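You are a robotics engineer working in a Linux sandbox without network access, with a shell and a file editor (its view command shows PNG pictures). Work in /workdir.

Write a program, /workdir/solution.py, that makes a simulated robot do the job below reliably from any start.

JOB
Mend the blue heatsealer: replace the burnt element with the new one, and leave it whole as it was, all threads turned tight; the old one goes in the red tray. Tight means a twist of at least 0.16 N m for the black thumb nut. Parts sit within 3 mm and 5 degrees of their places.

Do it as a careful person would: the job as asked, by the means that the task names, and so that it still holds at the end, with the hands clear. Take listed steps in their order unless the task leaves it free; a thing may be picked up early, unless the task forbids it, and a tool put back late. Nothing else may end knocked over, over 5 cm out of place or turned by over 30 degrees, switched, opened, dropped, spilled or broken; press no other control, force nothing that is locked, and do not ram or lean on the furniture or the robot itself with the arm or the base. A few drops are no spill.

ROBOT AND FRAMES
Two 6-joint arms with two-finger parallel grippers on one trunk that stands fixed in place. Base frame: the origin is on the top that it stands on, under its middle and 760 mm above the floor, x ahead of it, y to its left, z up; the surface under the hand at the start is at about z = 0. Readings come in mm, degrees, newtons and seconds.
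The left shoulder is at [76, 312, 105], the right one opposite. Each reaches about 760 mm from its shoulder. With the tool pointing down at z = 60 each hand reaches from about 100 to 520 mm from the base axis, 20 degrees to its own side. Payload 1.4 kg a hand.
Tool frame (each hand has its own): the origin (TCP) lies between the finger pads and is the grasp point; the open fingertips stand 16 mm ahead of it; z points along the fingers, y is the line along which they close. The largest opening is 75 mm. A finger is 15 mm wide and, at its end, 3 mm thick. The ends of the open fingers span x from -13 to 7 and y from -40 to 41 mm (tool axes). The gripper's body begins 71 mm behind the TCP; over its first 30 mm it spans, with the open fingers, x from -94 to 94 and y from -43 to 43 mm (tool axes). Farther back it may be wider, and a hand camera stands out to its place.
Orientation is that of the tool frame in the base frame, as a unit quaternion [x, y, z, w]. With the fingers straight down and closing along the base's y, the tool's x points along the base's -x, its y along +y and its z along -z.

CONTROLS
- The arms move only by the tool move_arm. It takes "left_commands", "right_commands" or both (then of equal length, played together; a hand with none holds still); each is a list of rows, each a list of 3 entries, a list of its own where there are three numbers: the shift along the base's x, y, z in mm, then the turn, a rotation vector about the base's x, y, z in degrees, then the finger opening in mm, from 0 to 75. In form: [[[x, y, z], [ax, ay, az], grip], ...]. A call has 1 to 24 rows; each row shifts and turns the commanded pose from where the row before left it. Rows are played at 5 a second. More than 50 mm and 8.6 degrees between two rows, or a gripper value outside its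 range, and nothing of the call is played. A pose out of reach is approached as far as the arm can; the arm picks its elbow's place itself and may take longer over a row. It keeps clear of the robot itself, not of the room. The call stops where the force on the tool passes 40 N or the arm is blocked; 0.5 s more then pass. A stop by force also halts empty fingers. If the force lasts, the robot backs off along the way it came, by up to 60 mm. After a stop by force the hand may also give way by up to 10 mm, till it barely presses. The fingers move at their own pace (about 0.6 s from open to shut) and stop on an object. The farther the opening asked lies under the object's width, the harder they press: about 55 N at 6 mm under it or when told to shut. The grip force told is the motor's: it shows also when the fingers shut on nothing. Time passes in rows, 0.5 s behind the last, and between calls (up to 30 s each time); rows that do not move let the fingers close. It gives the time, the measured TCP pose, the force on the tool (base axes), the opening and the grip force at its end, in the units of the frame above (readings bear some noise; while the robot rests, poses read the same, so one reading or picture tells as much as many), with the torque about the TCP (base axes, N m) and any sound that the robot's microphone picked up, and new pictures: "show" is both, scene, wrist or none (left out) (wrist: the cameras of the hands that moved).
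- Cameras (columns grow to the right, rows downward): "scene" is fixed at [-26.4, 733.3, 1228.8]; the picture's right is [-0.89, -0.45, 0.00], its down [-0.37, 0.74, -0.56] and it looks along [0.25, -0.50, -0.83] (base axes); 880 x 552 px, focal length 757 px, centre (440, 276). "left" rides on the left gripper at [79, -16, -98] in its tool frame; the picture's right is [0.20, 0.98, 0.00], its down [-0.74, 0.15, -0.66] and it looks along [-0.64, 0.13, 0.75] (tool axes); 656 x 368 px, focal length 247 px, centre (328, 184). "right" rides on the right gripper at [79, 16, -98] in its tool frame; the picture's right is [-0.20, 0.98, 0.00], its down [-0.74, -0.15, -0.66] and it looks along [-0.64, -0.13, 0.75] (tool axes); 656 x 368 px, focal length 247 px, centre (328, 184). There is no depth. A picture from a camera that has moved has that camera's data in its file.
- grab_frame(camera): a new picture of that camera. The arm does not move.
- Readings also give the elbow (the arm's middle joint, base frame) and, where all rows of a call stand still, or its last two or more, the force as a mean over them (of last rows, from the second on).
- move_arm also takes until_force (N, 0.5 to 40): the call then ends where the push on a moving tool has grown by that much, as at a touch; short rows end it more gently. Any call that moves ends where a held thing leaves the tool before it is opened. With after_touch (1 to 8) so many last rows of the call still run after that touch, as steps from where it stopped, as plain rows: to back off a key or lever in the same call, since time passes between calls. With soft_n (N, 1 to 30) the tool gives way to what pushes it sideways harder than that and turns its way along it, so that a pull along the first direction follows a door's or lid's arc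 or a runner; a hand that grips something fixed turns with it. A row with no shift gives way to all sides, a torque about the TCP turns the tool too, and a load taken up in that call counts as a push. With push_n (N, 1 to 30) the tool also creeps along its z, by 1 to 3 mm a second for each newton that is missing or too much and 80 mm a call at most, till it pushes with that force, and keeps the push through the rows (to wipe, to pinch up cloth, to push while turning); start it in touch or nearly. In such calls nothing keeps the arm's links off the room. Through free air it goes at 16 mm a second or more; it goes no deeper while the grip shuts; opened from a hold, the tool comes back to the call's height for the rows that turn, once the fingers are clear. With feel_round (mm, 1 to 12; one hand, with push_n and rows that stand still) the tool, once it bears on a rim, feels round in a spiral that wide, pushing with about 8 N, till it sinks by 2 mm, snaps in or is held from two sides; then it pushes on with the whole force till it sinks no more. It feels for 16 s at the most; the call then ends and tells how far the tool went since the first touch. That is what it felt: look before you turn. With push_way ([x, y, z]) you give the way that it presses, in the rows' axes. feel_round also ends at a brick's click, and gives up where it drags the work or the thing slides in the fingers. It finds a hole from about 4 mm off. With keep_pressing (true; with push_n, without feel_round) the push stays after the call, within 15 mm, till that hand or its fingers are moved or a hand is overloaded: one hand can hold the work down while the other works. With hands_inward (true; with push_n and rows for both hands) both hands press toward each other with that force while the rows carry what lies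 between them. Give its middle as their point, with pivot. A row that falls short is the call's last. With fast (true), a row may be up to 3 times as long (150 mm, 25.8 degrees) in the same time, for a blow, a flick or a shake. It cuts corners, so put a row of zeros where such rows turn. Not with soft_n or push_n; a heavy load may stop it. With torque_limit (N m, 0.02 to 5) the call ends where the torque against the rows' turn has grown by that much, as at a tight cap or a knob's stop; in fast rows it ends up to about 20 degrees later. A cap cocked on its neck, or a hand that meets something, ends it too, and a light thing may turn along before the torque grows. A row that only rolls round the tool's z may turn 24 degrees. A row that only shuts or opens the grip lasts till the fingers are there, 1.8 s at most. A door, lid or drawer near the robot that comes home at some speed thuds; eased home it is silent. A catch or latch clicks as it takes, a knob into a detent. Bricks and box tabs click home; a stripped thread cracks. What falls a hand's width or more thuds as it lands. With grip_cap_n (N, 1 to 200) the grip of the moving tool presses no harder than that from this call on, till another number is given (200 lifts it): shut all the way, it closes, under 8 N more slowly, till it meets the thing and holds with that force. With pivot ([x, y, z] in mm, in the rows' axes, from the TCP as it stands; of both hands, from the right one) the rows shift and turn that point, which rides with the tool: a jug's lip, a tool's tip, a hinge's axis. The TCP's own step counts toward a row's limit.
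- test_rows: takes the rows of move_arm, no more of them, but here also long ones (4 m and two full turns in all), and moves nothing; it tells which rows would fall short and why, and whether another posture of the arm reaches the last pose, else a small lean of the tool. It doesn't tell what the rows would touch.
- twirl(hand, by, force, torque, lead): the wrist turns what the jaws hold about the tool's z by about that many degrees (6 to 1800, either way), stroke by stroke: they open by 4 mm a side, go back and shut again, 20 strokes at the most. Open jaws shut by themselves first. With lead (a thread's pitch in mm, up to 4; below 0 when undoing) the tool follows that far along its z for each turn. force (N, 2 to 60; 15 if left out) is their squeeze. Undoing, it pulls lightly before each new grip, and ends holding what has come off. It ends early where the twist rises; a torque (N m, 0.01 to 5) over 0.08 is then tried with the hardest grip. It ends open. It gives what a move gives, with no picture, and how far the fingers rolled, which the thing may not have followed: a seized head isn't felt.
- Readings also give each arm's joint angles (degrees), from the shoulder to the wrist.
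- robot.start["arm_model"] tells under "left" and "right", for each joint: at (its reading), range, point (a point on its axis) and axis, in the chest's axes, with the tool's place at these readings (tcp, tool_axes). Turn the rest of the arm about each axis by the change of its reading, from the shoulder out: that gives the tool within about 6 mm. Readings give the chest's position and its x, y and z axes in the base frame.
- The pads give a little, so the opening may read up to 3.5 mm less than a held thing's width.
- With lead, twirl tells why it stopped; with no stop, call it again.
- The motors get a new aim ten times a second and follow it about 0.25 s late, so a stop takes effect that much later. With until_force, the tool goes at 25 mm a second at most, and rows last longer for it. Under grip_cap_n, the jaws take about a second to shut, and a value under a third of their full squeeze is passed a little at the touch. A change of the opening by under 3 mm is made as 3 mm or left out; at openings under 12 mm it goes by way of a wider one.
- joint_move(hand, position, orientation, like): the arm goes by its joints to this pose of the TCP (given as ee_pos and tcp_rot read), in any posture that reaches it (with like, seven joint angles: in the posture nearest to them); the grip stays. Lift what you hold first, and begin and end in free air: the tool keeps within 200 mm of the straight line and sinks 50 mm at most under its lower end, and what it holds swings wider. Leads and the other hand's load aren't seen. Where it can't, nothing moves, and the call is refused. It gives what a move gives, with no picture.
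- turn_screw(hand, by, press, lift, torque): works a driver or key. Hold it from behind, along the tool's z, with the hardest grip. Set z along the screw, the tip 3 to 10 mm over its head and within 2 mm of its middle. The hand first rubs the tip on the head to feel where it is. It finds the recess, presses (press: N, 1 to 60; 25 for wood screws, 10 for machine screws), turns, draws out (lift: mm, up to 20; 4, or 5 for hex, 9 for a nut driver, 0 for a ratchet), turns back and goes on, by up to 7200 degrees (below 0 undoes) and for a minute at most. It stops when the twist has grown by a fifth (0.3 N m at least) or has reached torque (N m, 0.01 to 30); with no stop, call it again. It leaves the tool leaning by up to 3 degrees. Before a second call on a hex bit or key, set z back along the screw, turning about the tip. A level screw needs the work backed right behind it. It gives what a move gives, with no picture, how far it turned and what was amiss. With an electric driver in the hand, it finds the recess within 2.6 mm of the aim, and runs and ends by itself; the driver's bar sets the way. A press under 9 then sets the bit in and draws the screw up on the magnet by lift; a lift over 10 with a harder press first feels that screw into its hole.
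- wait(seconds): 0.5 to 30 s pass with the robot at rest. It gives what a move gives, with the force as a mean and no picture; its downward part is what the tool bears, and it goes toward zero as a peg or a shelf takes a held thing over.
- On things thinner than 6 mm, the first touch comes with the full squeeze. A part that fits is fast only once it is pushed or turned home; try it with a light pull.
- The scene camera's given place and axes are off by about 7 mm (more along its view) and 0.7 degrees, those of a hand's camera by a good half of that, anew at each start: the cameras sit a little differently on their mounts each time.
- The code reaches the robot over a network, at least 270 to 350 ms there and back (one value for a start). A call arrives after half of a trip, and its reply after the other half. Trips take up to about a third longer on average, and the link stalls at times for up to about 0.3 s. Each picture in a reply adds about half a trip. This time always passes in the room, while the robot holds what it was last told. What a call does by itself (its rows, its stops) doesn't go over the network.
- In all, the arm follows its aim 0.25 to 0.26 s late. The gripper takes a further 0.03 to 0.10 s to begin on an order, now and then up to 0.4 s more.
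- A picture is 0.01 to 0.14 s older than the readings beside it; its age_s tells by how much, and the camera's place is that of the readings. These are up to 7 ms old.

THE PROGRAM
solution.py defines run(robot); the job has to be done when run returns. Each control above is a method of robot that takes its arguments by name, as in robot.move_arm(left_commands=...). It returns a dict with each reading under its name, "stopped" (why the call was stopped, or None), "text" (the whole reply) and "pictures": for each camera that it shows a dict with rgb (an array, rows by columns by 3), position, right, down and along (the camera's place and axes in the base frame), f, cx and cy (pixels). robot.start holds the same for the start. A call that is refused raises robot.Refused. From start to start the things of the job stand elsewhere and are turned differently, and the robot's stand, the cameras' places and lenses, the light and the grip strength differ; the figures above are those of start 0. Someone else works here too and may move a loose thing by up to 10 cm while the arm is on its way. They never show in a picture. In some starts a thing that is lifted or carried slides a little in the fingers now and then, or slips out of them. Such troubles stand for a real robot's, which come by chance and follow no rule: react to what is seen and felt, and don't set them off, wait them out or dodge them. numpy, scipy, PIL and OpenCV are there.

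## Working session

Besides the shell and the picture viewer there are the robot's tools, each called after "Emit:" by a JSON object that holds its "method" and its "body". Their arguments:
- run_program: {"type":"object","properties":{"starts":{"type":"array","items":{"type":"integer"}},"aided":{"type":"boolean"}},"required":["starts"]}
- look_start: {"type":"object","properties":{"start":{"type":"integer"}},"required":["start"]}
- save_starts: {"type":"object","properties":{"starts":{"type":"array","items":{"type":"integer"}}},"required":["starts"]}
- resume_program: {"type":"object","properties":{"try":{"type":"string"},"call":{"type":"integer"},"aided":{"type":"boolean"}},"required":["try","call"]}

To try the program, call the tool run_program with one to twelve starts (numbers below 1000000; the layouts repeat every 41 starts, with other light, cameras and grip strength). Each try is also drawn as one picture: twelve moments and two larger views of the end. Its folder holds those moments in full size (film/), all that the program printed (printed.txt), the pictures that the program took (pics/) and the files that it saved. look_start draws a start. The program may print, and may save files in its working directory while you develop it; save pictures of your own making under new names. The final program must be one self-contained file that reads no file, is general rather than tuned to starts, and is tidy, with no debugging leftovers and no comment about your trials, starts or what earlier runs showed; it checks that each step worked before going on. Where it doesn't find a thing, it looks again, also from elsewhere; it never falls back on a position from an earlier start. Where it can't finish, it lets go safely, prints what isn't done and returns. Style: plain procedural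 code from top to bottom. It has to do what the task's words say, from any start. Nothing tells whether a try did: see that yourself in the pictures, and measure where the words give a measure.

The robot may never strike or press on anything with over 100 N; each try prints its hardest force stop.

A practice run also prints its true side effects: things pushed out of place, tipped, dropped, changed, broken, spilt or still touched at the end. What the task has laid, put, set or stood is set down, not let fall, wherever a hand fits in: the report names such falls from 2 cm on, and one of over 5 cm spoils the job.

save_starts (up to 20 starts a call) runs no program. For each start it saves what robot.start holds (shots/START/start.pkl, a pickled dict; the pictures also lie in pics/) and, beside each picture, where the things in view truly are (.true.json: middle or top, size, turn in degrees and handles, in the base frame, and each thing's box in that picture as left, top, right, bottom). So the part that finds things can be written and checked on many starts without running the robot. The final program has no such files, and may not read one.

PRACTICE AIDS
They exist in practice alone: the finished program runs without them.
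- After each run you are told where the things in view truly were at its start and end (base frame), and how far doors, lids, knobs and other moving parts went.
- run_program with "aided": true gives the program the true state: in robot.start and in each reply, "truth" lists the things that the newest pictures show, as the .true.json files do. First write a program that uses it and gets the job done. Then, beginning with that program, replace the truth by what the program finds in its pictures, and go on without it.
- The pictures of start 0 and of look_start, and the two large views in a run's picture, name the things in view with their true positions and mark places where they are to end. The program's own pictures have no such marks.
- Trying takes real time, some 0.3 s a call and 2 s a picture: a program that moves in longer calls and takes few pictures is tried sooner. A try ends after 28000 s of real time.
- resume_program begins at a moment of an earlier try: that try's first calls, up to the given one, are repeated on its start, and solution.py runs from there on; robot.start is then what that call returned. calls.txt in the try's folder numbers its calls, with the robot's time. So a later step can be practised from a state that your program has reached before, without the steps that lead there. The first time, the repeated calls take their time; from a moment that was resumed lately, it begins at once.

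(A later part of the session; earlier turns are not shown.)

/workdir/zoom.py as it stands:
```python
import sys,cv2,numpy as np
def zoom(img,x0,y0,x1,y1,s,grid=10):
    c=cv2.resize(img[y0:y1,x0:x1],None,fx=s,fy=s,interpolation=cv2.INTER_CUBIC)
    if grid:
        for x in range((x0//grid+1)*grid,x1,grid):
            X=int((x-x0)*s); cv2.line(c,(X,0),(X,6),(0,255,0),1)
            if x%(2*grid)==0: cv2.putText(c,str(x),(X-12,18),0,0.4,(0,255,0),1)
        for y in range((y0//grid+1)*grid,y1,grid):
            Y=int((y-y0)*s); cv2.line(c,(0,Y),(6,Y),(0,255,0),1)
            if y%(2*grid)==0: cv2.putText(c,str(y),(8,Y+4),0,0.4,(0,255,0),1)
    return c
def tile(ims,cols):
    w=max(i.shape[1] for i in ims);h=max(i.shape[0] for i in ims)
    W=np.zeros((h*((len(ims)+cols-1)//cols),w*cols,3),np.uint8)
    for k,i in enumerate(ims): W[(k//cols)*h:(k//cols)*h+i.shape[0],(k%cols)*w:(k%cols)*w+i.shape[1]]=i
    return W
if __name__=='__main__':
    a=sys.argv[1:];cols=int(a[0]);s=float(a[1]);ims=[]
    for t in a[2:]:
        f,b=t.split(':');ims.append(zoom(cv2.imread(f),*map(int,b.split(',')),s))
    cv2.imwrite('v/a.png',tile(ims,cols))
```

```bash
cd /workdir; cat src/g_nut.py src/h_job.py
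```

```text
# ---------------------------------------------------------------- turning the nuts

NUT_PITCH, NUT_OPEN, NUT_SHUT = 10.0, 34.0, 14.0
THREAD_LEAD, THREAD_TURNS, TIGHT_READING = 0.8, 6.0, 0.34


def nut_hand(base, heading):
    """The hand's pose round a nut whose underside is at base."""
    return hand_pose(base + EZ * GRIPS["end nut"][1], heading, NUT_PITCH)


def stroke_span(arm, base):
    """The widest span of headings through which the hand can turn a nut, up to half a turn."""
    headings = bearing(arm, base) + np.arange(-110, 111, 10)
    spans, run = [], []
    for heading in headings:
        roomy = usable(arm, [raised(nut_hand(base, heading), up) for up in (5, 32)], NUT_OPEN, SEATS, (3, 11))
        run = run + [heading] if roomy else []
        spans += [(run[-19:][0], heading)] if run else []
    low, high = max(spans, key=lambda span: span[1] - span[0] - abs(sum(span) / 2 - headings[11]) / 100, default=(0, 0))
    if high - low < 40:
        raise Trouble("the %s hand has no room to turn the nut" % arm["hand"])
    return low, high


def swing(arm, base, start, end, grip, step=20.0, hop=0.0, **options):
    """Set the grip, then swing the hand about the nut's axis from one heading to the other."""
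    headings = np.linspace(start, end, int(np.ceil(abs(end - start) / step)) + 1)[1:-1]
    fast = step > 8
    if fast:
        headings = np.r_[headings, end - np.sign(end - start) * min(5, abs(end - start) / 2)]
    tools = [nut_hand(base + hop * EZ, heading) for heading in headings] + [nut_hand(base, end)]
    commands = lead(arm, [arm["q"]] + [reach(arm, T) for T in tools], arm["command"], 45, 25 if fast else 8.2)
    return send(arm, [arm["command"]] * int(grip != arm["grip"]) + commands, grip, fast=fast, **options)


def go_round_nut(arm, name, clockwise):
    """Bring the open fingers round a nut on its stud, ready for a stroke. Gives the span of the strokes."""
    base = seat_of(name)[:3, 3]
    low, high = stroke_span(arm, base)
    headings = [(low + high) / 2] + ([low, high] if clockwise else [high, low])
    above = base + 27 * EZ
    travel(arm, nut_hand(above + 15 * EZ, headings[0]), grip=NUT_OPEN)
    if not confirm(sight(arm), name) or not seated(name):
        raise Trouble("the %s is not on its stud" % name)
    for start, end in zip(headings, headings[1:]):
        swing(arm, above, start, end, NUT_OPEN, 12)
        sight(arm)
    go(arm, nut_hand(base + EZ * THREAD_LEAD * world["turns"].get(name, 0), headings[-1]), pace=12)
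    sight(arm)
    if name in world["fitted"]:
        world["fitted"].remove(name)
    return low, high


def grip_nut(arm, name, base, heading):
    settle(arm, nut_hand(base, heading), 1.6, 1.5)
    note(name, flat(*base))


def check_nut_grip(arm, name):
    if abs(arm["opening"] - GRIPS[name][0]) > 3:
        raise Trouble("the fingers lost the %s" % name)


def undo_nut(arm, name):
    """Unscrew a nut until a light pull lifts it, and hold it above its stud."""
    low, high = go_round_nut(arm, name, clockwise=False)
    for _ in range(int(10 * 360 / (high - low))):
        turns = world["turns"].get(name, 0)
        base = seat_of(name)[:3, 3] + EZ * THREAD_LEAD * min(turns, THREAD_TURNS)
        grip_nut(arm, name, base, low)
        swing(arm, base, low, high, NUT_SHUT)
        check_nut_grip(arm, name)
        world["turns"][name] = turns = turns + (high - low) / 360
        if turns > THREAD_TURNS:
            before = true_pose(arm)[2, 3]
            go(arm, raised(nut_hand(base, high), 6.5), free=False)
            if true_pose(arm)[2, 3] > before + 3:
                world["turns"][name] = THREAD_TURNS
                hold(arm, name, inv(nut_hand(ORIGIN, 0)))
                go(arm, raised(nut_hand(base, high), 18), pace=8)
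                return sight(arm)
            go(arm, nut_hand(base, high), free=False)
        swing(arm, base + 0.5 * EZ, high, low, NUT_OPEN, hop=5)
    raise Trouble("the %s does not come off" % name)


def do_up_nut(arm, name):
    """Screw a nut down in long strokes until it resists, then in short steps until it is tight."""
    low, high = go_round_nut(arm, name, clockwise=True)
    seat, heading, turned, careful, torques = seat_of(name)[:3, 3], high, 0.0, 0, [0.0]
    while np.mean(torques[-2:]) < TIGHT_READING:
        if turned > THREAD_TURNS + 3:
            world["jammed"].add(name)
            raise Trouble("the %s does not get tight" % name)
        turns = world["turns"][name]
        base = seat + EZ * THREAD_LEAD * turns
        if heading < low + 4:
            swing(arm, base + 0.5 * EZ, heading, high, NUT_OPEN, hop=5)
            heading, torques = high, [0.0]
        if arm["grip"] == NUT_OPEN:
            grip_nut(arm, name, base, heading)
        base = base - EZ * (3 if turned < 1.5 else 1)
        if careful:
            end = heading - 4
            swing(arm, base, heading, end, NUT_SHUT, 4)
            torques.append(abs(arm["torque"][2]))
            careful = max(careful - 1, int(torques[-1] > 0.13))
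        elif swing(arm, base, heading, low, NUT_SHUT, 20 if turns > 1 else 7, torque_limit=0.2)["stopped"]:
            end, careful = heading + wrap(yaw_of(true_pose(arm)) + 180 - heading), 8
        else:
            end, careful = low, 8 * int(abs(arm["torque"][2]) > 0.15)
        check_nut_grip(arm, name)
        turned, world["turns"][name] = turned + (heading - end) / 360, max(turns - (heading - end) / 360, 0)
        heading = end
    swing(arm, seat, heading, heading + 3, NUT_SHUT, 4)
    set_grip(arm, NUT_OPEN)
    go(arm, nut_hand(seat + 27 * EZ, heading + 3), pace=12)
    found = fit_part(sight(arm), name, flat(*seat + 2 * EZ), [0.6, 0.6, 3, 0.5, 0.5, 1], items(all_but(name)), tries=2)
    if found["share"] < 0.55 or found["pose"][2, 3] > seat[2] + 2.5:
        world["jammed"].add(name)
        raise Trouble("the %s has stuck before it was down" % name)
    note(name, flat(*seat))
    world["fitted"].append(name)
    return np.mean(torques[-2:])


# ---------------------------------------------------------------- the job

def get_bearings(arm):
    """Find how the camera sits on the hand, and learn the arm's error from several views of the sealer."""
    seen, side = 0, 1 if arm["hand"] == "right" else -1
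    for turn, x in ((0, -40), (-35, 0), (35, -60), (0, 60), (-60, -100), (60, 0)):
        if seen < 3 and go_to_see(arm, apply(world["poses"]["sealer"], [side * x, 0, DECK]), side * turn):
            if not arm["seen"]:
                mount, share = fit_mount(arm["hand"], snapshot(arm), arm["opening"])
                if share < 0.55:
                    continue
                arm["mount"] = mount
            seen += sight(arm)["sealer"]
    if seen < 2:
        raise Trouble("the %s hand does not see the sealer" % arm["hand"])


def scene_view():
    """The scene camera's first picture, with the arms masked out."""
    picture = world["robot"].start["pictures"]["scene"]
    axes = Rotation.from_matrix(np.array([picture["right"], picture["down"], picture["along"]]).T)
    view = make_view(picture, pose(picture["position"], axes.as_matrix()))
    mask = view["mask"].astype(np.uint8)
    for arm in world["arms"].values():
        (centres,), radii = arm_balls(arm, arm["q"][None], arm["opening"])
        sizes = radii * view["f"] / np.linalg.norm(centres - picture["position"], axis=1)
        for spot, size in zip(project(view, centres), sizes):
            cv2.circle(mask, spot.astype(int).tolist(), int(size), 1, -1)
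    return dict(view, mask=mask > 0)


def find_sealer(arm):
    """Look for the sealer in the scene picture and, failing that, with the hand's camera."""
    middle = np.array([380.0, 0, 0])
    T = search_sealer(scene_view(), middle, 280)
    for turn, y in product((0, 25, -25), (-60, 20)):
        if T is None and go_to_see(arm, middle + (0, y, DECK), turn):
            T = search_sealer(look(arm), middle, 200)
    if T is None:
        raise Trouble("the sealer is nowhere to be seen")
    place_sealer(T)


def survey(arm, _):
    if "sealer" not in world["poses"]:
        find_sealer(arm)
    get_bearings(arm)
    for name in ("new element", "tray"):
        if name not in world["poses"]:
            world["near"][name] = flat(*arm["foot"][:2] + (260, 130))
            find(arm, name)
    T = world["poses"]["new element"]
    if T[2, 3] > REST_TOP / 2:
        world["fixtures"].append(("rest", flat(*T[:2, 3], 0, yaw_of(T)), box(100, 13, 0, REST_TOP)))


def lift_off(arm, name):
    """Take a part from the sealer, or from wherever it has got to."""
    if name in NUTS and name in world["poses"] and seated(name):
        return undo_nut(arm, name)
    grip = approach(arm, name)
    if name in NUTS and seated(name):
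        return undo_nut(arm, name)
    take(arm, name, grip)


def take_off(arm, name):
    if not arm["seen"]:
        get_bearings(arm)
    if name not in world["poses"]:
        approach(arm, name)
    T = world["poses"][name]
    if T[2, 3] > 4 or tilt_of(T) > 5 or free_round(name, T) < 15:
        lift_off(arm, name)
        set_down(arm, parking_place)


def in_tray(name):
    ends = apply(inv(world["poses"]["tray"]) @ world["poses"][name], SHAPES[name]["skin"])
    return (np.abs(ends[:, :2]) < (122, 39)).all() and ends[:, 2].max() < 22


def discard(arm, name):
    if "tray" not in world["poses"]:
        find(arm, "tray")
    lift_off(arm, name)
    set_down(arm, place_in_tray)
    search_part(sight(arm), "tray", 50)
    if not in_tray(name):
        raise Trouble("the %s is not in the tray" % name)


def put_on(arm, name):
    seat = seat_of(name)
    if name in NUTS:
        seat = flat(*seat[:3, 3], np.mean(stroke_span(arm, seat[:3, 3])))
    if name == "cover":
        element = inv(seat) @ world["poses"]["new element"]
        seat = seat @ flat(0, element[1, 3], 0, yaw_of(element))
    grip = approach(arm, name, seat)
    if turn_over(name):
        employ(arm)
        grip = approach(arm, name, seat)
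    if not seated(name):
        take(arm, name, grip)
        if not can_fit(arm, name, seat, inv(arm["hold"])):
            raise Trouble("the %s has to be gripped anew" % name)
        carry(arm, raised(seat, ENTRIES[name][1] + 6))
        ease_in(arm, seat)
        release(arm)
        if not seated(name):
            raise Trouble("the %s does not sit right" % name)
    if name not in NUTS:
        T = world["poses"][name]
        note(name, flat(*T[:2, 3], seat[2, 3], yaw_of(T)))
        world["fitted"].append(name)


def screw_on(arm, name):
    if name in world["jammed"]:
        take_off(arm, name)
        world["jammed"].remove(name)
    put_on(arm, name)
    print("the %s is tight at a reading of %.2f N m" % (name, do_up_nut(arm, name)))


def let_go(arm):
    """Lower the held part on to whatever is under it and open the fingers."""
    name, drops = arm["held"], np.arange(400.0)
    points = apply(true_pose(arm) @ arm["hold"], SHAPES[name]["skin"])
    room = room_at(points - drops[:, None, None] * EZ, [name]).min(1)
    go(arm, raised(true_pose(arm), -drops[np.argmax(room < min(room[0], 0) - 0.5)]), pace=5, free=False)
    world["fallen"].add(name)
    release(arm)


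def withdraw(arm):
    """Set down what the hand holds, open it and lift it clear."""
    if arm["held"]:
        try:
            return set_down(arm, parking_place)
        except Trouble as trouble:
            print("trouble:", trouble)
    if arm["held"]:
        let_go(arm)
    elif room_at(true_pose(arm)[None, :3, 3])[0] < 45:
        set_grip(arm, max(min(arm["opening"] + 10, 75), arm["grip"]))
        rise(arm, 30)


def rest(arm, _=None):
    heading = 55 if arm["hand"] == "left" else -25
    travel(arm, hand_pose(arm["foot"] * (1, 1, 0) + rot(EZ * heading) @ (260, 0, 150), heading, 10))


def employ(arm):
    """Take the other hand out of the way."""
    if world["busy"] not in (None, arm["hand"]):
        rest(world["arms"][world["busy"]])
    world["busy"] = arm["hand"]


def persist(step, arm, name):
    """Do a step, and begin it anew when it goes wrong. Tells whether it was done."""
    for attempt in range(8):
        try:
            if attempt:
                withdraw(world["arms"][world["busy"] or arm["hand"]])
            employ(arm)
            step(arm, name)
            arm["barred"].clear()
            return True
        except (Trouble, world["robot"].Refused) as trouble:
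            print("trouble:", trouble)
    return False


def give_up(arm):
    for step in (withdraw, withdraw, rest):
        try:
            step(arm)
        except (Trouble, world["robot"].Refused) as trouble:
            print("trouble:", trouble)


STEPS = (("find the sealer, the new element and the tray", survey, "right", None),
         ("take the end nut off", take_off, "right", "end nut"),
         ("take the hinge nut off", take_off, "left", "hinge nut"),
         ("take the frame off", take_off, "right", "frame"),
         ("take the cover off", take_off, "right", "cover"),
         ("put the burnt element in the tray", discard, "right", "burnt element"),
         ("fit the new element", put_on, "right", "new element"),
         ("fit the cover", put_on, "right", "cover"),
         ("fit the frame", put_on, "right", "frame"),
         ("screw the end nut on", screw_on, "right", "end nut"),
         ("screw the hinge nut on", screw_on, "left", "hinge nut"),
         ("take the hands away", rest, "left", None))


def run(robot):
    set_up(robot)
    for index, (_, step, hand, name) in enumerate(STEPS):
        if not persist(step, world["arms"][hand], name):
            give_up(world["arms"][world["busy"]])
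            print("not done:", "; ".join(words for words, *_ in STEPS[index:]))
            return
    print("the sealer is mended")
```

```bash
cd /workdir; cat dev.py; cat lib.py; cat ed.py; cat st.sh lg.sh; sh lg.sh 047_start230 222 245
```

```text
# ======== development only
import pickle, time, os, traceback, warnings
warnings.simplefilter('ignore',UserWarning)
np.set_printoptions(suppress=True, precision=2, linewidth=170)
DEV={'n':0,'calls':0,'last':{'time':0},'log':open('log.txt','w',buffering=1),'truth':{}}
CAP=1700
_print=print
def LOG(*a): _print('[%d|%.0f]'%(DEV['calls'],DEV['last'].get('time',0)),*a,file=DEV['log'])
def print(*a): LOG('##',*a);_print('[%d]'%DEV['calls'],*a)
TN={'frame':'clamp frame','cover':'brown element cover','burnt element':'burnt element','new element':'element','end nut':'black thumb nut','hinge nut':'black thumb nut','tray':'red tray','sealer':'blue heatsealer'}
def xt(name): return [(t['centre'],t['yaw'],t.get('tilt')) for t in DEV['last'].get('truth',[]) if t['name']==TN[name]]
def rel(T): g=inv(world['poses']['sealer'])@T;return '(%.1f %.1f %.1f|%.1f %.1f %.1f)'%(*g[:3,3],*Rotation.from_matrix(g[:3,:3]).as_euler('xyz',degrees=True))
_look=look
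def look(arm):
    v=_look(arm);DEV['n']+=1;v['n']=DEV['n']
    os.makedirs('looks',exist_ok=True)
    pickle.dump(dict(png=cv2.imencode('.png',v['rgb'])[1],pose=v['pose'],f=v['f'],hand=arm['hand'],mount=arm['mount'],opening=arm['opening'],q=arm['q'],play=arm['play'],read=chain(arm,arm['q'])[0],
       poses=dict(world['poses']),near=dict(world['near']),fixtures=list(world['fixtures']),fallen=set(world['fallen']),fitted=list(world['fitted']),held=arm['held'],hold=arm['hold'],call=DEV['calls'],truth=DEV['last'].get('truth')),open('looks/%03d.pkl'%v['n'],'wb'))
    for t in DEV['last'].get('truth',[]):
        if t['name'] in('red tray','blue heatsealer','element'):
            o=DEV['truth'].get(t['name'])
            if o is not None and np.abs(np.subtract(o,t['centre'])).max()>1.5 and arm['held']!='new element': LOG('   TRUTH moved',t['name'],o,t['centre'],t['yaw'])
            DEV['truth'][t['name']]=t['centre']
    return v
class Counter:
    def __init__(s,robot): s.r=robot;s.start=robot.start;s.Refused=robot.Refused
    def __getattr__(s,k):
        f=getattr(s.r,k)
        def g(*a,**kw):
            assert DEV['last'].get('time',0)<CAP,'time cap'
            DEV['calls']+=1;r=f(*a,**kw);DEV['last']=r
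            x=[l for l in r['text'].split('\n') if not l.startswith(('left_','right_','time:','chest ','left joints','right joints')) and l.strip() and 'pictur' not in l]
            if x and k=='move_arm': LOG('   <%s>'%(' | '.join(x)[:300]))
            return r
        return g
def checkpoint(name):
    LOG('== checkpoint',name,'call',DEV['calls'],'look',DEV['n'])
    pickle.dump(({k:v for k,v in world.items() if k!='robot'},{k:DEV[k] for k in('n','calls')}),open('ck_%s.pkl'%name,'wb'))
def restore(robot,fn):
    w,d=pickle.load(open(fn,'rb'));world.clear();world.update(w,robot=robot);world.setdefault('jammed',set());[a.setdefault('barred',[]) for a in world['arms'].values()];DEV.update(d)
def wrapf(name,after,before=None):
    f=globals()[name]
    def g(*a,**k):
        c=DEV['calls'];t=time.process_time();b=before(*a,**k) if before else None
        r=f(*a,**k);m=after(r,b,*a,**k)
        if m: LOG(m+(' {%d calls}'%(DEV['calls']-c) if DEV['calls']>c else '')+(' {%.0fs cpu}'%(time.process_time()-t) if time.process_time()-t>3 else ''))
        return r
    globals()[name]=g
wrapf('match_sealer',lambda r,b,view,tool,spread:'  look %d sealer sp %.1f %s %.2f n%d'%(view.get('n',0),spread[:3].max(),r['twist'].round(1),r['share'],r['count']))
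wrapf('search_sealer',lambda r,b,*a:'  search_sealer %s'%(None if r is None else (r[:3,3].round(),round(yaw_of(r),1)),))
wrapf('fit_part',lambda r,b,*a,**k:DEV.update(fp=r))
_fm=fit_mount
def fp(): return '%.2f n%d'%(DEV['fp']['share'],DEV['fp']['count'])
wrapf('sight_held',lambda r,b,arm,view:'    held %s %s %s slid %s %s'%(arm['held'],fp(),rel(world['poses'][arm['held']]),gap(inv(b)@arm['hold'],np.eye(4)).round(1),xt(arm['held'])),lambda arm,view:arm['hold'])
wrapf('check_part',lambda r,b,view,name,*a:'    check %s %s %s %s %s'%(name,r,fp(),rel(DEV['fp']['pose']),xt(name)))
wrapf('search_part',lambda r,b,view,name,*a:'    SEARCH %s %s %s'%(name,rel(world['poses'][name]) if r else None,xt(name)))
wrapf('plan',lambda r,b,arm,goal:'  plan %d'%len(r) if len(r)>1 else None)
wrapf('carry',lambda r,b,arm,goal:'  carried to %s at %s'%(rel(goal),rel(true_pose(arm)@arm['hold'])))
wrapf('choose_grip',lambda r,b,arm,name,goal:'  grip %s x %.0f pitch %.0f at %s'%(name,r[0,3],180-tilt_of(r),rel(world['poses'][name])))
wrapf('take',lambda r,b,arm,name,grip:'  took %s opening %.1f'%(name,arm['opening']))
wrapf('creep',lambda r,b,arm,T,*a:'      creep %s want %s got %s F %s'%(r,ends_off(arm['held'],T).round(1).ravel(),ends_off(arm['held'],true_pose(arm)@arm['hold']).round(1).ravel(),arm['force']))
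wrapf('sink',lambda r,b,arm,seat,s,e:'  sink %s %s'%(e,r))
wrapf('stroke_span',lambda r,b,*a:'  span %.0f %.0f'%r)
wrapf('swing',lambda r,b,arm,base,s,e,grip,*a,**k:'      swing %.0f>%.0f %s %s F %s M %.2f o %.1f'%(s,e,'shut' if grip<20 else 'open',gap(true_pose(arm),nut_hand(base,e))[[0,1,2,5]].round(1),arm['force'],arm['torque'][2],arm['opening']))
wrapf('fit_mount',lambda r,b,hand,p,o:'  mount %s %s %.2f / start %s'%(hand,gap(r[0],mount_pose(hand,np.zeros(6))).round(1),r[1],(lambda m:(gap(m[0],mount_pose(hand,np.zeros(6))).round(1),round(m[1],2)))(_fm(hand,world['robot'].start['pictures'][hand],75))))
JL=open('joints.txt','w',buffering=1)
wrapf('send',lambda r,b,arm,c,*a,**k:_print(DEV['calls'],int(arm['hand']=='left'),len(c),int(bool(arm['held'])),*np.r_[b,arm['command'],arm['q'],arm['sag'],arm['force']].round(3),file=JL),lambda arm,*a,**k:arm['q'])
def topple(arm,name,tilts):
    global landing,PITCHES
    keep=landing,PITCHES
    def landing(arm):
        T=pose(ORIGIN,rot(EY*tilt));return raised(T,-apply(T,SHAPES[name]['skin'])[:,2].min())
    PITCHES=(45,)
    for tilt in tilts:
        LOG('INJECT topple',tilt)
        for _ in range(3):
            try: lift_off(arm,name);break
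            except Trouble as e: LOG('inject:',e)
        try: set_down(arm,parking_place)
        except Trouble as e: LOG('inject:',e)
    landing,PITCHES=keep
    forget(name);world['fallen'].add(name);LOG('INJECT done',xt(name))
_persist=persist
def persist(step,arm,name):
    i=[k for k,s in enumerate(STEPS) if s[1] is step and s[3]==name][0]
    if i in INJECT:
        j=INJECT[i];step0,arm0,name0=step,arm,name;arm=world['arms'][j[0]]
        if world['busy']!=arm['hand']: rest(world['arms'][world['busy']]);world['busy']=arm['hand']
        j[1](arm);arm=arm0
    checkpoint(str(i));LOG('=====',STEPS[i][0]);return _persist(step,arm,name)
_run=run
def run(robot):
    robot=Counter(robot)
    try:
        if RESUME:
            restore(robot,'/workdir/runs/%s/ck_%d.pkl'%RESUME)
        else: set_up(robot)
        for index,(_,step,hand,name) in enumerate(STEPS):
            if index<(RESUME[1] if RESUME else 0) or index>LAST: continue
            if not persist(step,world['arms'][hand],name): print('NOT DONE',index);break
        else: print('ALL DONE')
        checkpoint('end')
    except Exception: print(traceback.format_exc())
def sync(arm,name):
    take_readings(world['robot'].start);DEV['last']=world['robot'].start
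    for a in world['arms'].values(): aim_here(a);a['grip']=a['opening']
    forget(name);world['fallen'].add(name)
wrapf('turn_over',lambda r,b,name:'  TURNED %s %s'%(r,rel(world['poses'][name])) if r else None)
wrapf('release',lambda r,b,arm:'  released')
def attempt(f,*a):
    try: return f(*a)
    except Trouble as e: LOG('inject:',e)
def flip(arm,name):
    global upside_down
    side=inv(underside(name,-EZ));plan0=turning_plan
    def fake(name,T,spare=0): return plan0(name,T@side,spare)
    if world['poses'][name][2,3]>5 or not fake(name,resting_pose(name)):
        keep=upside_down;upside_down=lambda *a:True;globals()['turning_plan']=fake
        lift_off(arm,name);set_down(arm,parking_place)
        upside_down=keep;globals()['turning_plan']=plan0
    T=resting_pose(name);a,tools,base=fake(name,T)
    grip=inv(T)@tools[0];employ(a);travel(a,raised(tools[0],HOVER),grip=width_of(name,grip)+GAPE);sight(a);take(a,name,grip)
    attempt(swivel,a,tools);a['hold']=inv(tools[-1])@base@side;note(name,base@side);attempt(release if a['held'] else withdraw,a)
    forget(name);world['fallen'].add(name);LOG('INJECT done',a['hand'],xt(name))
def tip(arm,name,angle):
    global landing
    keep=landing
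    def landing(arm):
        R=rot(EX*angle);return pose(-EZ*(SHAPES[name]['skin']@R[2]).min()+25*EZ,R)
    lift_off(arm,name);attempt(set_down,arm,parking_place);landing=keep;assert not arm["held"]
    forget(name);world['fallen'].add(name);LOG('INJECT done',xt(name))
wrapf('tell_side',lambda r,b,view,name:'    side %s %s'%(name,rel(world['poses'][name])))
def tips(arm,name,angles,want=90):
    for a in angles:
        tip(arm,name,a)
        attempt(find,arm,name)
        t=xt(name)
        LOG('INJECT got',t)
        if t and abs(t[0][2]-want)<10: break
    forget(name);world['fallen'].add(name)
def edge(arm,name,dy):
    T=world['poses'][name];lift_off(arm,name);T=world['fixtures'][0][1];goal=T@flat(0,dy,15)
    if abs(wrap(yaw_of(goal)-yaw_of(world['poses'][name])))>90: goal=goal@flat(0,0,0,180)
    go(arm,raised(goal,10)@inv(arm['hold']));go(arm,goal@inv(arm['hold']),pace=4);attempt(release,arm)
    forget(name);world['fallen'].add(name);LOG('INJECT done',xt(name))
_drive=drive;DROPS=0
def drive(arm,stops,pace=35.0,free=True,**k):
    if DROPS and pace==16 and arm['held']:
        if 'rng' not in DEV:
            DEV['rng']=np.random.default_rng(int(world['robot'].start['pictures']['scene']['rgb'].sum())%100000)
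            DEV['drops']=set(DEV['rng'].choice(np.arange(1,11),DROPS,replace=False).tolist());LOG('INJECT steps',DEV['drops'])
        if DEV.get('step') in DEV['drops']:
            DEV['drops'].remove(DEV['step'])
            n=max(1,int(DEV['rng'].uniform(0.05,1)*len(stops)));_drive(arm,stops[:n],pace,free)
            name,grip=arm['held'],arm['grip'];print('INJECT drop',name,'%d/%d'%(n,len(stops)),rel(world['poses'][name]))
            arm['held']=None;set_grip(arm,arm['width']+5);arm['held']=name;set_grip(arm,grip);set_grip(arm,grip)
            LOG('INJECT still held');return
    return _drive(arm,stops,pace,free,**k)
_persist2=persist
def persist(step,arm,name):
    DEV['step']=[k for k,s in enumerate(STEPS) if s[1] is step and s[3]==name][0]
    return _persist2(step,arm,name)
import glob,pickle,json,os,sys
for _f in sorted(glob.glob('/workdir/src/*.py')): exec(compile(open(_f).read(),_f,'exec'))
np.set_printoptions(suppress=True, precision=2, linewidth=170)
from zoom import zoom,tile
def start(n): return pickle.load(open('/workdir/shots/%d/start.pkl'%n,'rb'))
def true_things(n): return json.load(open(glob.glob('/workdir/shots/%d/pics/*scene.true.json'%n)[0]))['things']
def sealer_of(n):
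    c=[t for t in true_things(n) if t['name']=='blue heatsealer'][0]['centre'];return flat(c[0]+6,c[1]-116,0,90)
def cam_pose(p): return pose(p['position'],Rotation.from_matrix(np.array([p['right'],p['down'],p['along']]).T).as_matrix())
def load_look(fn):
    d=pickle.load(open(fn,'rb'));rgb=cv2.imdecode(d['png'],1)
    v=make_view(dict(rgb=rgb,f=d['f'],cx=328,cy=184),d['pose']);v['mask']=finger_mask(d['hand'],v,d['mount'],d['opening']);v['d']=d
    return v
def wire(img,view,T,lo,hi,s=1,col=(0,255,0),off=(0,0)):
    import itertools
    C=np.array(list(itertools.product(*zip(lo,hi))),float)
    for i in range(8):
        for j in range(i):
            if bin(i^j).count('1')==1:
                P=apply(T,np.linspace(C[i],C[j],12));ok=(P-view['pose'][:3,3])@view['pose'][:3,2]>10
                u=((project(view,P[ok])+.5-off)*s*8).astype(np.int32)
                if len(u)>1: cv2.polylines(img,[u],False,col,1,cv2.LINE_AA,3)
def dots(img,view,items,others=(),s=1,off=(0,0)):
    for k,it in enumerate(items):
        P,n,_=visible_edges(view,[it],[i for i in items if i is not it]+list(others))
        for p in project(view,P): cv2.circle(img,tuple(((p+.5-off)*s).astype(int)),1,[(0,255,0),(0,0,255),(255,255,0),(255,0,255)][k%4],-1)
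def big(view,s,box=None):
    im=view['rgb'][...,::-1]
    if box: im=im[box[1]:box[3],box[0]:box[2]]
    return cv2.resize(im,None,fx=s,fy=s,interpolation=cv2.INTER_CUBIC)
ALL=['sealer','burnt element','cover','frame','end nut','hinge nut']
def items_at(S,names=ALL): return [(SHAPES[n],S@SEATS.get(n,np.eye(4))) for n in names]
def load_ck(run,name):
    w,d=pickle.load(open(glob.glob('/workdir/runs/%s*'%run)[0]+'/ck_%s.pkl'%name,'rb'));world.clear();world.update(w);[a.setdefault('barred',[]) for a in world['arms'].values()];return world
def at_look(run,ck,n):
    load_ck(run,ck);v=load_look(glob.glob('/workdir/runs/%s*'%run)[0]+'/looks/%03d.pkl'%n);d=v['d']
    world.update(poses=dict(d['poses']),near=dict(d['near']),fixtures=list(d['fixtures']),fallen=set(d['fallen']),fitted=list(d['fitted']))
    arm=world['arms'][d['hand']];arm.update(q=d['q'],play=d['play'],opening=d['opening'],held=d['held'],hold=d['hold']);return arm,v
def rel(T): g=inv(world['poses']['sealer'])@T;return '(%.1f %.1f %.1f|%.1f %.1f %.1f)'%(*g[:3,3],*Rotation.from_matrix(g[:3,:3]).as_euler('xyz',degrees=True))
import re
def sub(fn,a,b,count=1):
    fn='/workdir/'+(fn if fn in('dev.py','lib.py') else 'src/'+fn);s=open(fn).read()
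    assert s.count(a)>=1,('missing',fn,a[:60])
    assert count!=1 or s.count(a)==1,('many',fn,a[:60])
    open(fn,'w').write(s.replace(a,b))
def setf(fn,name,text):
    """replace top-level function"""
    fn='/workdir/src/'+fn;s=open(fn).read()
    m=re.search(r'^def %s\(.*?(?=^\S|\Z)'%name,s[:],re.S|re.M) if False else None
    i=s.index('\ndef %s('%name)+1
    m=re.search(r'\n\n\n(?=\S)|\n*\Z',s[i:]);j=i+m.start()
    open(fn,'w').write(s[:i]+text.strip('\n')+s[j:] if text else s[:i]+s[i+m.end():])
for r in runs/$1_*; do echo "$r: $(grep -E '=====|  sink |trouble' $r/log.txt | sed -E 's/^\[[0-9]+\|[0-9]+\] +//; s/===== (fit the new |fit the |screw the )/\n   /; s/=====.*//; s/sink \(([-0-9.]+), ([-0-9.]+)\) (T|F)[a-z]+ \{([0-9]+) calls\}/\3\4/; s/## trouble:/!!/; s/\{[0-9]+s cpu\}//' | tr '\n' ' ' | sed 's/  */ /g')"; done
# lg.sh run from to : log lines between call numbers
awk -v a=$2 -v b=$3 '{n=substr($1,2); sub(/\|.*/,"",n); if(n+0>=a && n+0<=b) print}' runs/$1*/log.txt | grep -vE "creep|swing " | sed -E 's/ sealer sp [0-9.]+ \[[^]]*\]//; s/\{[0-9]+s cpu\}//' | cut -c1-${4:-190}
[222|485]   look 37 0.94 n328
[222|485]     check cover True 0.94 n150 (0.2 -0.0 59.8|0.6 0.0 0.0) [([400.0, 88.0, 65.0], -90.0, 0)]
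[229|495]   look 38 0.81 n128
[229|495]     held cover 0.88 n88 (0.7 -1.0 81.4|-0.1 -0.1 0.4) slid [ 0.1 -0.3 -0.9  0.3  0.   0.2] [([401.0, 88.0, 87.0], -90.0, 0)]
[229|495]   took cover opening 16.5 {9 calls}
[230|497] ## INJECT drop cover 1/12 (1.3 -0.8 87.4|-0.2 -0.3 0.6)
[232|500] ## trouble: the cover slipped out of the fingers
[233|501] ## trouble: the right hand cannot reach where it has to
[234|502] ## trouble: the right hand cannot reach where it has to
[235|503] ## trouble: the right hand cannot reach where it has to
[236|504] ## trouble: the right hand cannot reach where it has to
[237|506] ## trouble: the right hand cannot reach where it has to
[238|507] ## trouble: the right hand cannot reach where it has to
[239|508] ## trouble: the right hand cannot reach where it has to
[239|508] ## NOT DONE 4
[239|508] == checkpoint end call 239 look 38
```

```bash
cd /workdir; cat src/c_vision.py src/c_z_search.py
```

```text
# ---------------------------------------------------------------- edge matching

GAMMA = 2.2


def project(view, points):
    local = (points - view["pose"][:3, 3]) @ view["pose"][:3, :3]
    return local[..., :2] / np.maximum(local[..., 2:], 1.0) * view["f"] + view["centre"]


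def softness(rgb):
    """The variance of the camera's blur, from how much some more blur flattens the strongest edges."""
    grey = rgb.astype(np.float32).mean(2)
    sharp, soft = [np.hypot(*np.gradient(image)) for image in (grey, cv2.GaussianBlur(grey, (0, 0), 1.5))]
    edges = (soft >= np.percentile(soft, 96)) & (sharp >= 0.9 * cv2.dilate(sharp, np.ones((3, 3))))
    return 1.5 ** 2 / max(float(np.median(sharp[edges] / (soft[edges] + 1e-6))) ** 2 - 1, 1.7)


def make_view(picture, camera_pose):
    """A picture with its blur evened out in linear light, and its shadows lifted."""
    rgb = picture["rgb"]
    fine, coarse = [cv2.GaussianBlur((rgb.astype(np.float32) + 8) ** GAMMA, (0, 0), size) for size in (0.6, 1.2)]
    light = np.maximum(fine + 2 * max(softness(rgb) - 0.36, 0) * (fine - coarse), fine / 3)
    return {"rgb": rgb, "image": 16 * light ** (0.5 / GAMMA), "pose": camera_pose, "f": picture["f"],
            "centre": np.array([picture["cx"], picture["cy"]]) - 0.5,
            "mask": np.zeros(rgb.shape[:2], bool), "maps": {}}


def edge_maps(view, blur):
    """Edge strength in eight directions, spread by blur pixels."""
    maps = view["maps"]
    if not maps:
        image = cv2.GaussianBlur(view["image"], (0, 0), 0.8)
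        gx, gy = cv2.Sobel(image, -1, 1, 0) / 8, cv2.Sobel(image, -1, 0, 1) / 8
        xx, xy, yy = (gx * gx).sum(2), (gx * gy).sum(2), (gy * gy).sum(2)
        strength, angle = (xx + yy) / (xx + yy + 36) * ~view["mask"], 0.5 * np.arctan2(2 * xy, xx - yy)
        maps[0] = [(strength * np.cos(angle - k * np.pi / 8) ** 8).astype(np.float32) for k in range(8)]
    if blur not in maps:
        maps[blur] = np.stack([cv2.GaussianBlur(m, (0, 0), blur) for m in maps[0]]) * np.sqrt(1 + blur ** 2 / 2)
    return maps[blur]


def outline(edges, T, eye):
    """The points and tangents of the edges of a shape at pose T, and which of them face the eye."""
    points, radius = apply(T, edges[:, :3]), edges[:, 12]
    tangents, n1, n2 = [edges[:, i:i + 3] @ T[:3, :3].T for i in (3, 6, 9)]
    sight = unit(eye - points)
    side = unit(np.cross(tangents, sight))
    side *= np.sign((side * (n1 + n2)).sum(1))[:, None]
    points = points + radius[:, None] * unit(side + sight * (radius / np.linalg.norm(eye - points, axis=1))[:, None])
    a, b = (n1 * unit(eye - points)).sum(1), (n2 * unit(eye - points)).sum(1)
    return points, tangents, np.where(radius > 0, a * b < 0, np.maximum(a, b) > 0.2)


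def hidden(points, eye, items):
    behind = np.zeros(len(points), bool)
    for form, T in items:
        start = apply(inv(T), eye)
        ray = apply(inv(T), points) - start + 1e-9
        length = np.linalg.norm(ray, axis=1)
        for kind, low, high in form["solids"]:
            a, b = (low - start) / ray, (high - start) / ray
            enter, leave = np.minimum(a, b).max(1), np.maximum(a, b).min(1)
            if kind == "cylinder":
                off, square = start[:2] - (low + high)[:2] / 2, (ray[:, :2] ** 2).sum(1)
                middle = -ray[:, :2] @ off / square
                half = np.sqrt(np.maximum(middle ** 2 - (off @ off - (high[0] - low[0]) ** 2 / 4) / square, 0))
                enter, leave = np.maximum(enter, middle - half), np.minimum(leave, middle + half)
            behind |= (np.minimum(leave, 1) - np.maximum(enter, 0)) * length > 0.5
    return behind


def in_picture(view, points):
    u = project(view, points)
    height, width = view["mask"].shape
    inside = (u > 3).all(-1) & (u < (width - 4, height - 4)).all(-1)
    inside &= (points - view["pose"][:3, 3]) @ view["pose"][:3, 2] > 15
    inside[inside] = ~view["mask"][u[inside][:, 1].astype(int), u[inside][:, 0].astype(int)]
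    return inside


def fair_shares(slants):
    """Weights by which the few edges across a long thing count as much as the many along it."""
    lengthwise = np.abs(slants) > 0.95
    shares = 1 / np.maximum(np.where(lengthwise, lengthwise.sum(), (~lengthwise).sum()), 20)
    return shares / shares.sum()


def visible_edges(view, items, others=()):
    """Points of the items' edges that the view should show, their normals in the picture and their weights."""
    eye = view["pose"][:3, 3]
    points, tangents, seen = map(np.concatenate, zip(*[outline(form["edges"], T, eye) for form, T in items]))
    seen &= in_picture(view, points)
    seen[seen] = ~hidden(points[seen], eye, list(items) + list(others))
    apart = np.unique(project(view, points[seen]) // 2 @ (1, 1000), return_index=True)[1]
    points, tangents = points[seen][apart], tangents[seen][apart]
    along = unit(project(view, points + 0.1 * tangents) - project(view, points))
    return points, np.c_[along[:, 1], -along[:, 0]], fair_shares(tangents @ items[0][1][:3, 0])


def pixel_rates(view, points, centre):
    """How the points move in the picture under a twist about centre."""
    R = view["pose"][:3, :3]
    local = (points - view["pose"][:3, 3]) @ R
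    rates = np.zeros((len(points), 2, 3))
    rates[:, 0, 0] = rates[:, 1, 1] = 1 / local[:, 2]
    rates[:, :, 2] = -local[:, :2] / local[:, 2:] ** 2
    rates = view["f"] * rates @ R.T
    return np.concatenate([rates, np.radians(np.cross((points - centre)[:, None], rates))], 2)


def rough_twist(view, points, normals, shares, centre, spread, rng):
    """Random search, from blurred to sharp, for the twist that lays the edges on the picture's."""
    way = np.round(np.arctan2(normals[:, 1], normals[:, 0]) * 8 / np.pi).astype(int) % 8
    u, rates = project(view, points).astype(np.float32), pixel_rates(view, points, centre).astype(np.float32)
    height, width = view["mask"].shape
    reach = np.sqrt(((rates * spread) ** 2).sum((1, 2)).mean())
    stiffness = np.einsum("nij,nik->jk", rates, rates) / len(points)
    trials = np.r_[np.zeros((1, 6)), rng.normal(size=(3000, 6)) * spread]
    for blur in np.repeat([b for b in (8, 5, 3, 2, 1.2, 0.8) if b <= max(reach / 3, 0.8)], 2):
        at = u + 0.5 + np.einsum("nij,mj->mni", rates, trials.astype(np.float32), optimize=True)
        x, y = np.clip(at[..., 0], 0, width - 1).astype(int), np.clip(at[..., 1], 0, height - 1).astype(int)
        score = edge_maps(view, blur)[way, y, x] @ (shares / shares.sum()) - 0.004 * ((trials / spread) ** 2).sum(1)
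        best = trials[np.argsort(-score)[:60]]
        scatter = np.linalg.inv(stiffness / (blur / 2) ** 2 + np.diag(1 / (0.4 * spread) ** 2))
        trials = np.r_[best, np.repeat(best, 24, 0) + rng.multivariate_normal(np.zeros(6), scatter, 60 * 24)]
    return best[0]


def profiles(image, u, normals, reach):
    """Differences across the edge, in linear light, at half-pixel steps along each normal."""
    steps = np.arange(-reach - 1, reach + 1.01, 0.5)
    along, total = np.c_[-normals[:, 1], normals[:, 0]], 0
    for k in (-1, 0, 1):
        at = (u[:, None] + steps[:, None] * normals[:, None] + k * along[:, None]).astype(np.float32)
        total = total + cv2.remap(image, at[..., 0], at[..., 1], cv2.INTER_LINEAR, borderMode=cv2.BORDER_REPLICATE)
    mean = total.mean(1, keepdims=True)
    light = (total / mean) ** (2 * GAMMA) * mean / (6 * GAMMA)
    return light[:, 2:] - light[:, :-2], steps[2:-2]


def nearest_peaks(slopes, steps):
    """Offset and weight of the strong, near peak in each profile."""
    a, b, c = slopes[:, :-2], slopes[:, 1:-1], slopes[:, 2:]
    peak = (b >= a) & (b > c) & (b > 4)
    pick = np.arange(len(b)), (peak * np.sqrt(np.abs(b)) * np.exp(-1.4 * (steps / steps[-1]) ** 2)).argmax(1)
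    a, b, c = a[pick], b[pick], c[pick]
    offsets = steps[pick[1]] + 0.25 * np.clip((a - c) / np.minimum(a - 2 * b + c, -1e-6), -1, 1)
    return offsets, peak[pick] * b * b / (b * b + 100)


def robust_step(rates, offsets, weights, x, spread, reach):
    step = np.zeros(len(x))
    for _ in range(4):
        weighted = rates.T * weights / (1 + ((offsets - rates @ step) / (0.22 * reach)) ** 2) ** 2
        information = weighted @ rates + np.diag(1 / spread ** 2)
        step = np.linalg.solve(information, weighted @ offsets - x / spread ** 2)
    matched = (np.abs(offsets - rates @ step) < 1) & (weights > 0.2)
    return step, np.linalg.inv(information), matched


def fit(view, items, centre, spread, others=(), tries=1):
    """Move the items as one body, by about spread at most, so that their edges match the view.

    Gives the move, its twist and covariance, and the share and count of the edge points matched.
    """
    spread, rng = np.array(spread, float), np.random.default_rng(0)
    best = {"move": np.eye(4), "twist": np.zeros(6), "cov": np.diag(spread ** 2), "share": 0.0, "count": 0, "score": -9}
    for attempt in range(tries + 1):
        x = np.zeros(6)
        for stage in ("wide", "narrow")[:2 * (attempt > 0)] + (4, 3, 3, 2, 2, 2):
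            points, normals, shares = visible_edges(view, [(form, twist(x, centre) @ T) for form, T in items], others)
            if len(points) < 12:
                break
            if isinstance(stage, str):
                some = rng.permutation(len(points))[:300]
                x = x + rough_twist(view, points[some], normals[some], shares[some], centre + x[:3],
                                    spread if stage == "wide" else spread / 3, rng)
                continue
            slopes, steps = profiles(view["image"], project(view, points), normals, stage)
            offsets, weights = nearest_peaks(np.linalg.norm(slopes, axis=2), steps)
            rates = np.einsum("ni,nij->nj", normals, pixel_rates(view, points, centre + x[:3]))
            step, cov, matched = robust_step(rates, offsets, weights, x, spread, stage)
            x = x + step
        else:
            score = (matched * np.sqrt(weights)) @ shares - 0.003 * ((x / spread) ** 2).sum()
            if score > best["score"]:
                best = {"move": twist(x, centre), "twist": x, "cov": cov, "share": matched @ shares,
                        "count": int(matched.sum()), "score": score}
    return best


def mount_pose(hand, error):
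    T = MOUNT @ twist(error, ORIGIN)
    return T if hand == "right" else np.diag([1.0, -1, 1, 1]) @ T @ np.diag([-1.0, 1, 1, 1])


def finger_mask(hand, view, mount, opening):
    half = opening / 2
    parts = (np.r_[FINGERS[0], [[-60, 0, -66], [6, -26, -72]]] - EY * half, np.r_[FINGERS[1], [[-60, 0, -66]]] + EY * half,
             np.array([[-50, -70, -62], [-50, 70, -62], [20, 70, -95], [20, -70, -95]]),
             np.array([[-10, -27, -62], [-10, 45, -62], [10, 45, -80], [10, -27, -80]]) - EY * half)
    mask = np.zeros(view["mask"].shape, np.uint8)
    for corners in parts:
        u = project(dict(view, pose=mount), corners * (1, 1 if hand == "right" else -1, 1))
        cv2.fillPoly(mask, [np.round(u).astype(np.int32)], 1)
    return cv2.dilate(mask, np.ones((7, 7), np.uint8)) > 0


def fit_mount(hand, picture, opening):
    """Find how the camera sits on the hand from the outline of the dark fingers."""
    view = make_view(picture, MOUNT)
    light = view["image"].max(2)
    light = light if hand == "right" else light[:, ::-1].copy()
    rows = np.concatenate([line(a, b, EZ, EZ, step=2) for finger, s in zip(FINGERS, (-1, 1))
                           for a, b in zip(finger[:-1] + s * EY * opening / 2, finger[1:] + s * EY * opening / 2)])
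    rows = rows[project(view, rows[:, :3])[:, 1] < 295]
    spread, error = np.array([2.3, 2.3, 4.6, 0.25, 0.25, 0.25]), np.zeros(6)

    def pixels(x, shift=0.0):
        return project(dict(view, pose=mount_pose("right", x)), rows[:, :3] + shift * rows[:, 3:6])

    for reach in (30, 24, 16, 10, 6, 4, 3, 2, 2):
        u = pixels(error)
        normals = unit(pixels(error, 0.1) - u)[:, ::-1] * (1, -1)
        offsets, weights = nearest_peaks(*profiles(light, u, normals, reach))
        rates = np.stack([((pixels(error + 0.01 * e) - u) * normals).sum(1) / 0.01 for e in np.eye(6)], 1)
        step, _, matched = robust_step(rates, offsets, weights, error, 2 * spread, reach * (1 + (reach > 5)))
        error = error + step
    return mount_pose(hand, error), matched.mean()

def fit_part(view, name, T, spread, others=(), centre=ORIGIN, tries=1):
    """Match a part near pose T; spread and centre are in its own axes."""
    local = dict(view, pose=inv(T) @ view["pose"])
    found = fit(local, [(SHAPES[name], np.eye(4))], np.array(centre, float), spread,
                [(form, inv(T) @ at) for form, at in others], tries)
    return dict(found, pose=T @ found["move"])


# ---------------------------------------------------------------- searching a picture

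def tint_maps(view):
    """How well each pixel has each tint, from -1 to 1, and 0 where the picture tells nothing."""
    maps = view["maps"]
    if "tints" not in maps:
        colour = cv2.GaussianBlur(view["rgb"].astype(np.float32) + 10, (0, 0), 0.7)
        colour /= np.median((colour / colour.mean(2, keepdims=True))[::4, ::4].reshape(-1, 3), 0)
        r, g, b = colour.transpose(2, 0, 1)
        light = colour.mean(2) / np.median(colour.mean(2)[:len(r) * 3 // 5])
        cold = (b - r) / np.maximum(r, b)
        tints = {"blue": (cold - 0.17) / 0.12, "red": np.minimum((r - g) / r - 0.33, 0.2 - (g - b) / r) / 0.08,
                 "warm": np.minimum(-cold - 0.2, (g - b) / r - 0.1) / 0.08, "plain": (0.2 - np.abs(cold)) / 0.08,
                 "black": np.maximum(0.85 - light, 0) / 0.3, "dark": (0.85 - light) / 0.2,
                 "pale": np.minimum((light - 0.85) / 0.2, (0.2 - np.abs(cold)) / 0.08)}
        maps["tints"] = {tint: np.clip(value, -1, 1) * usable_pixels(view) for tint, value in tints.items()}
    return maps["tints"]


def usable_pixels(view):
    return np.pad(~view["mask"][2:-2, 2:-2], 2)


def pixels_of(view, local):
    height, width = view["mask"].shape
    u = local[..., :2] / np.maximum(local[..., 2:], 1) * view["f"] + view["centre"] + 0.5
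    return np.clip(u[..., 1], 0, height - 1).astype(int), np.clip(u[..., 0], 0, width - 1).astype(int)


def tint_scores(view, form, guesses):
    seen_from = inv(view["pose"]) @ guesses
    turn, place = seen_from[:, :3, :3].transpose(0, 2, 1), seen_from[:, None, :3, 3]
    return np.mean([tint_maps(view)[tint][pixels_of(view, points @ turn + place)].mean(1)
                    for tint, points in form["marks"].items()], 0)


def edge_scores(view, edges, guesses, blur):
    seen_from = (inv(view["pose"]) @ guesses).astype(np.float32)
    turn, place = seen_from[:, :3, :3].transpose(0, 2, 1), seen_from[:, None, :3, 3]
    rounded = edges[:, :3] + edges[:, 12:] * unit(edges[:, 6:9] + edges[:, 9:12])
    points, tangents, n1, n2 = [v.astype(np.float32) @ turn for v in (rounded, edges[:, 3:6], edges[:, 6:9], edges[:, 9:12])]
    points += place
    a, b = (n1 * points).sum(2), (n2 * points).sum(2)
    facing = np.where(edges[:, 12] > 0, a * b < 0, np.minimum(a, b) < 0)
    along = tangents[..., :2] * points[..., 2:] - points[..., :2] * tangents[..., 2:]
    way = np.round(np.arctan2(-along[..., 0], along[..., 1]) * 8 / np.pi).astype(int) % 8
    rows, columns = pixels_of(view, points)
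    strength = (np.minimum(edge_maps(view, blur)[way, rows, columns], 0.7) - 0.2) * usable_pixels(view)[rows, columns]
    return (strength * facing).sum(1) / np.maximum(facing.sum(1), 1)


def search(view, form, guesses, slack):
    """The few poses that suit the picture best, climbing from the guesses; slack is a twist's size."""
    if len(guesses) < 200:
        return []
    rng = np.random.default_rng(0)
    edges = form["edges"][~hidden(form["edges"][:, :3] + 0.6 * EZ, 2000 * EZ, form.get("covers", ()))]
    shares = fair_shares(edges[:, 3])
    edges = edges[rng.choice(len(edges), min(len(edges), 110), replace=False, p=shares)]
    grain = np.median(np.linalg.norm(guesses[:, :3, 3] - view["pose"][:3, 3], axis=1)) / view["f"]
    coarse = min((form["high"] - form["low"])[:2].mean() / grain / 6, 6)

    def scores(poses, blur):
        return edge_scores(view, edges, poses, blur) + 0.15 * tint_scores(view, form, poses)

    blurs = [blur for blur in (5, 3, 2, 1.2) if blur <= max(coarse, 1.2)]
    best = guesses[np.argsort(-scores(guesses, blurs[0]))[:160]]
    for blur in np.repeat(blurs, 3):
        steps = rng.normal(size=(len(best), 16, 6)) * slack * blur * grain * rng.random((len(best), 16, 1))
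        steps[:, 0] = 0
        moves = np.tile(np.eye(4), (len(best), 16, 1, 1))
        moves[..., :3, 3] = steps[..., :3]
        moves[..., :3, :3] = Rotation.from_rotvec(steps[..., 3:].reshape(-1, 3), degrees=True).as_matrix().reshape(-1, 16, 3, 3)
        trials = best[:, None] @ moves
        score = scores(trials.reshape(-1, 4, 4), blur).reshape(-1, 16)
        best = trials[np.arange(len(best)), score.argmax(1)][np.argsort(-score.max(1))]
    few = []
    for T in best:
        if len(few) < 6 and all(np.linalg.norm(gap(T, other) * (1, 1, 1, 0.3, 0.3, 0.3)) > 12 for other in few):
            few.append(T)
    return few


def scatter(view, near, reach, heights, yaws=(0, 360)):
    """Level poses at the given heights, spread over the part of a disc that the view shows."""
    rng = np.random.default_rng(0)
    radius, angle = reach * np.sqrt(rng.random(200000)), rng.uniform(0, 2 * np.pi, 200000)
    places = np.c_[near[0] + radius * np.cos(angle), near[1] + radius * np.sin(angle), rng.choice(heights, 200000)]
    places = places[in_picture(dict(view, mask=view["mask"] & False), places)][:40000]
    guesses = np.tile(np.eye(4), (len(places), 1, 1))
    guesses[:, :3, :3] = Rotation.from_rotvec(np.outer(rng.uniform(*yaws, len(places)), EZ), degrees=True).as_matrix()
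    guesses[:, :3, 3] = places
    return guesses
```

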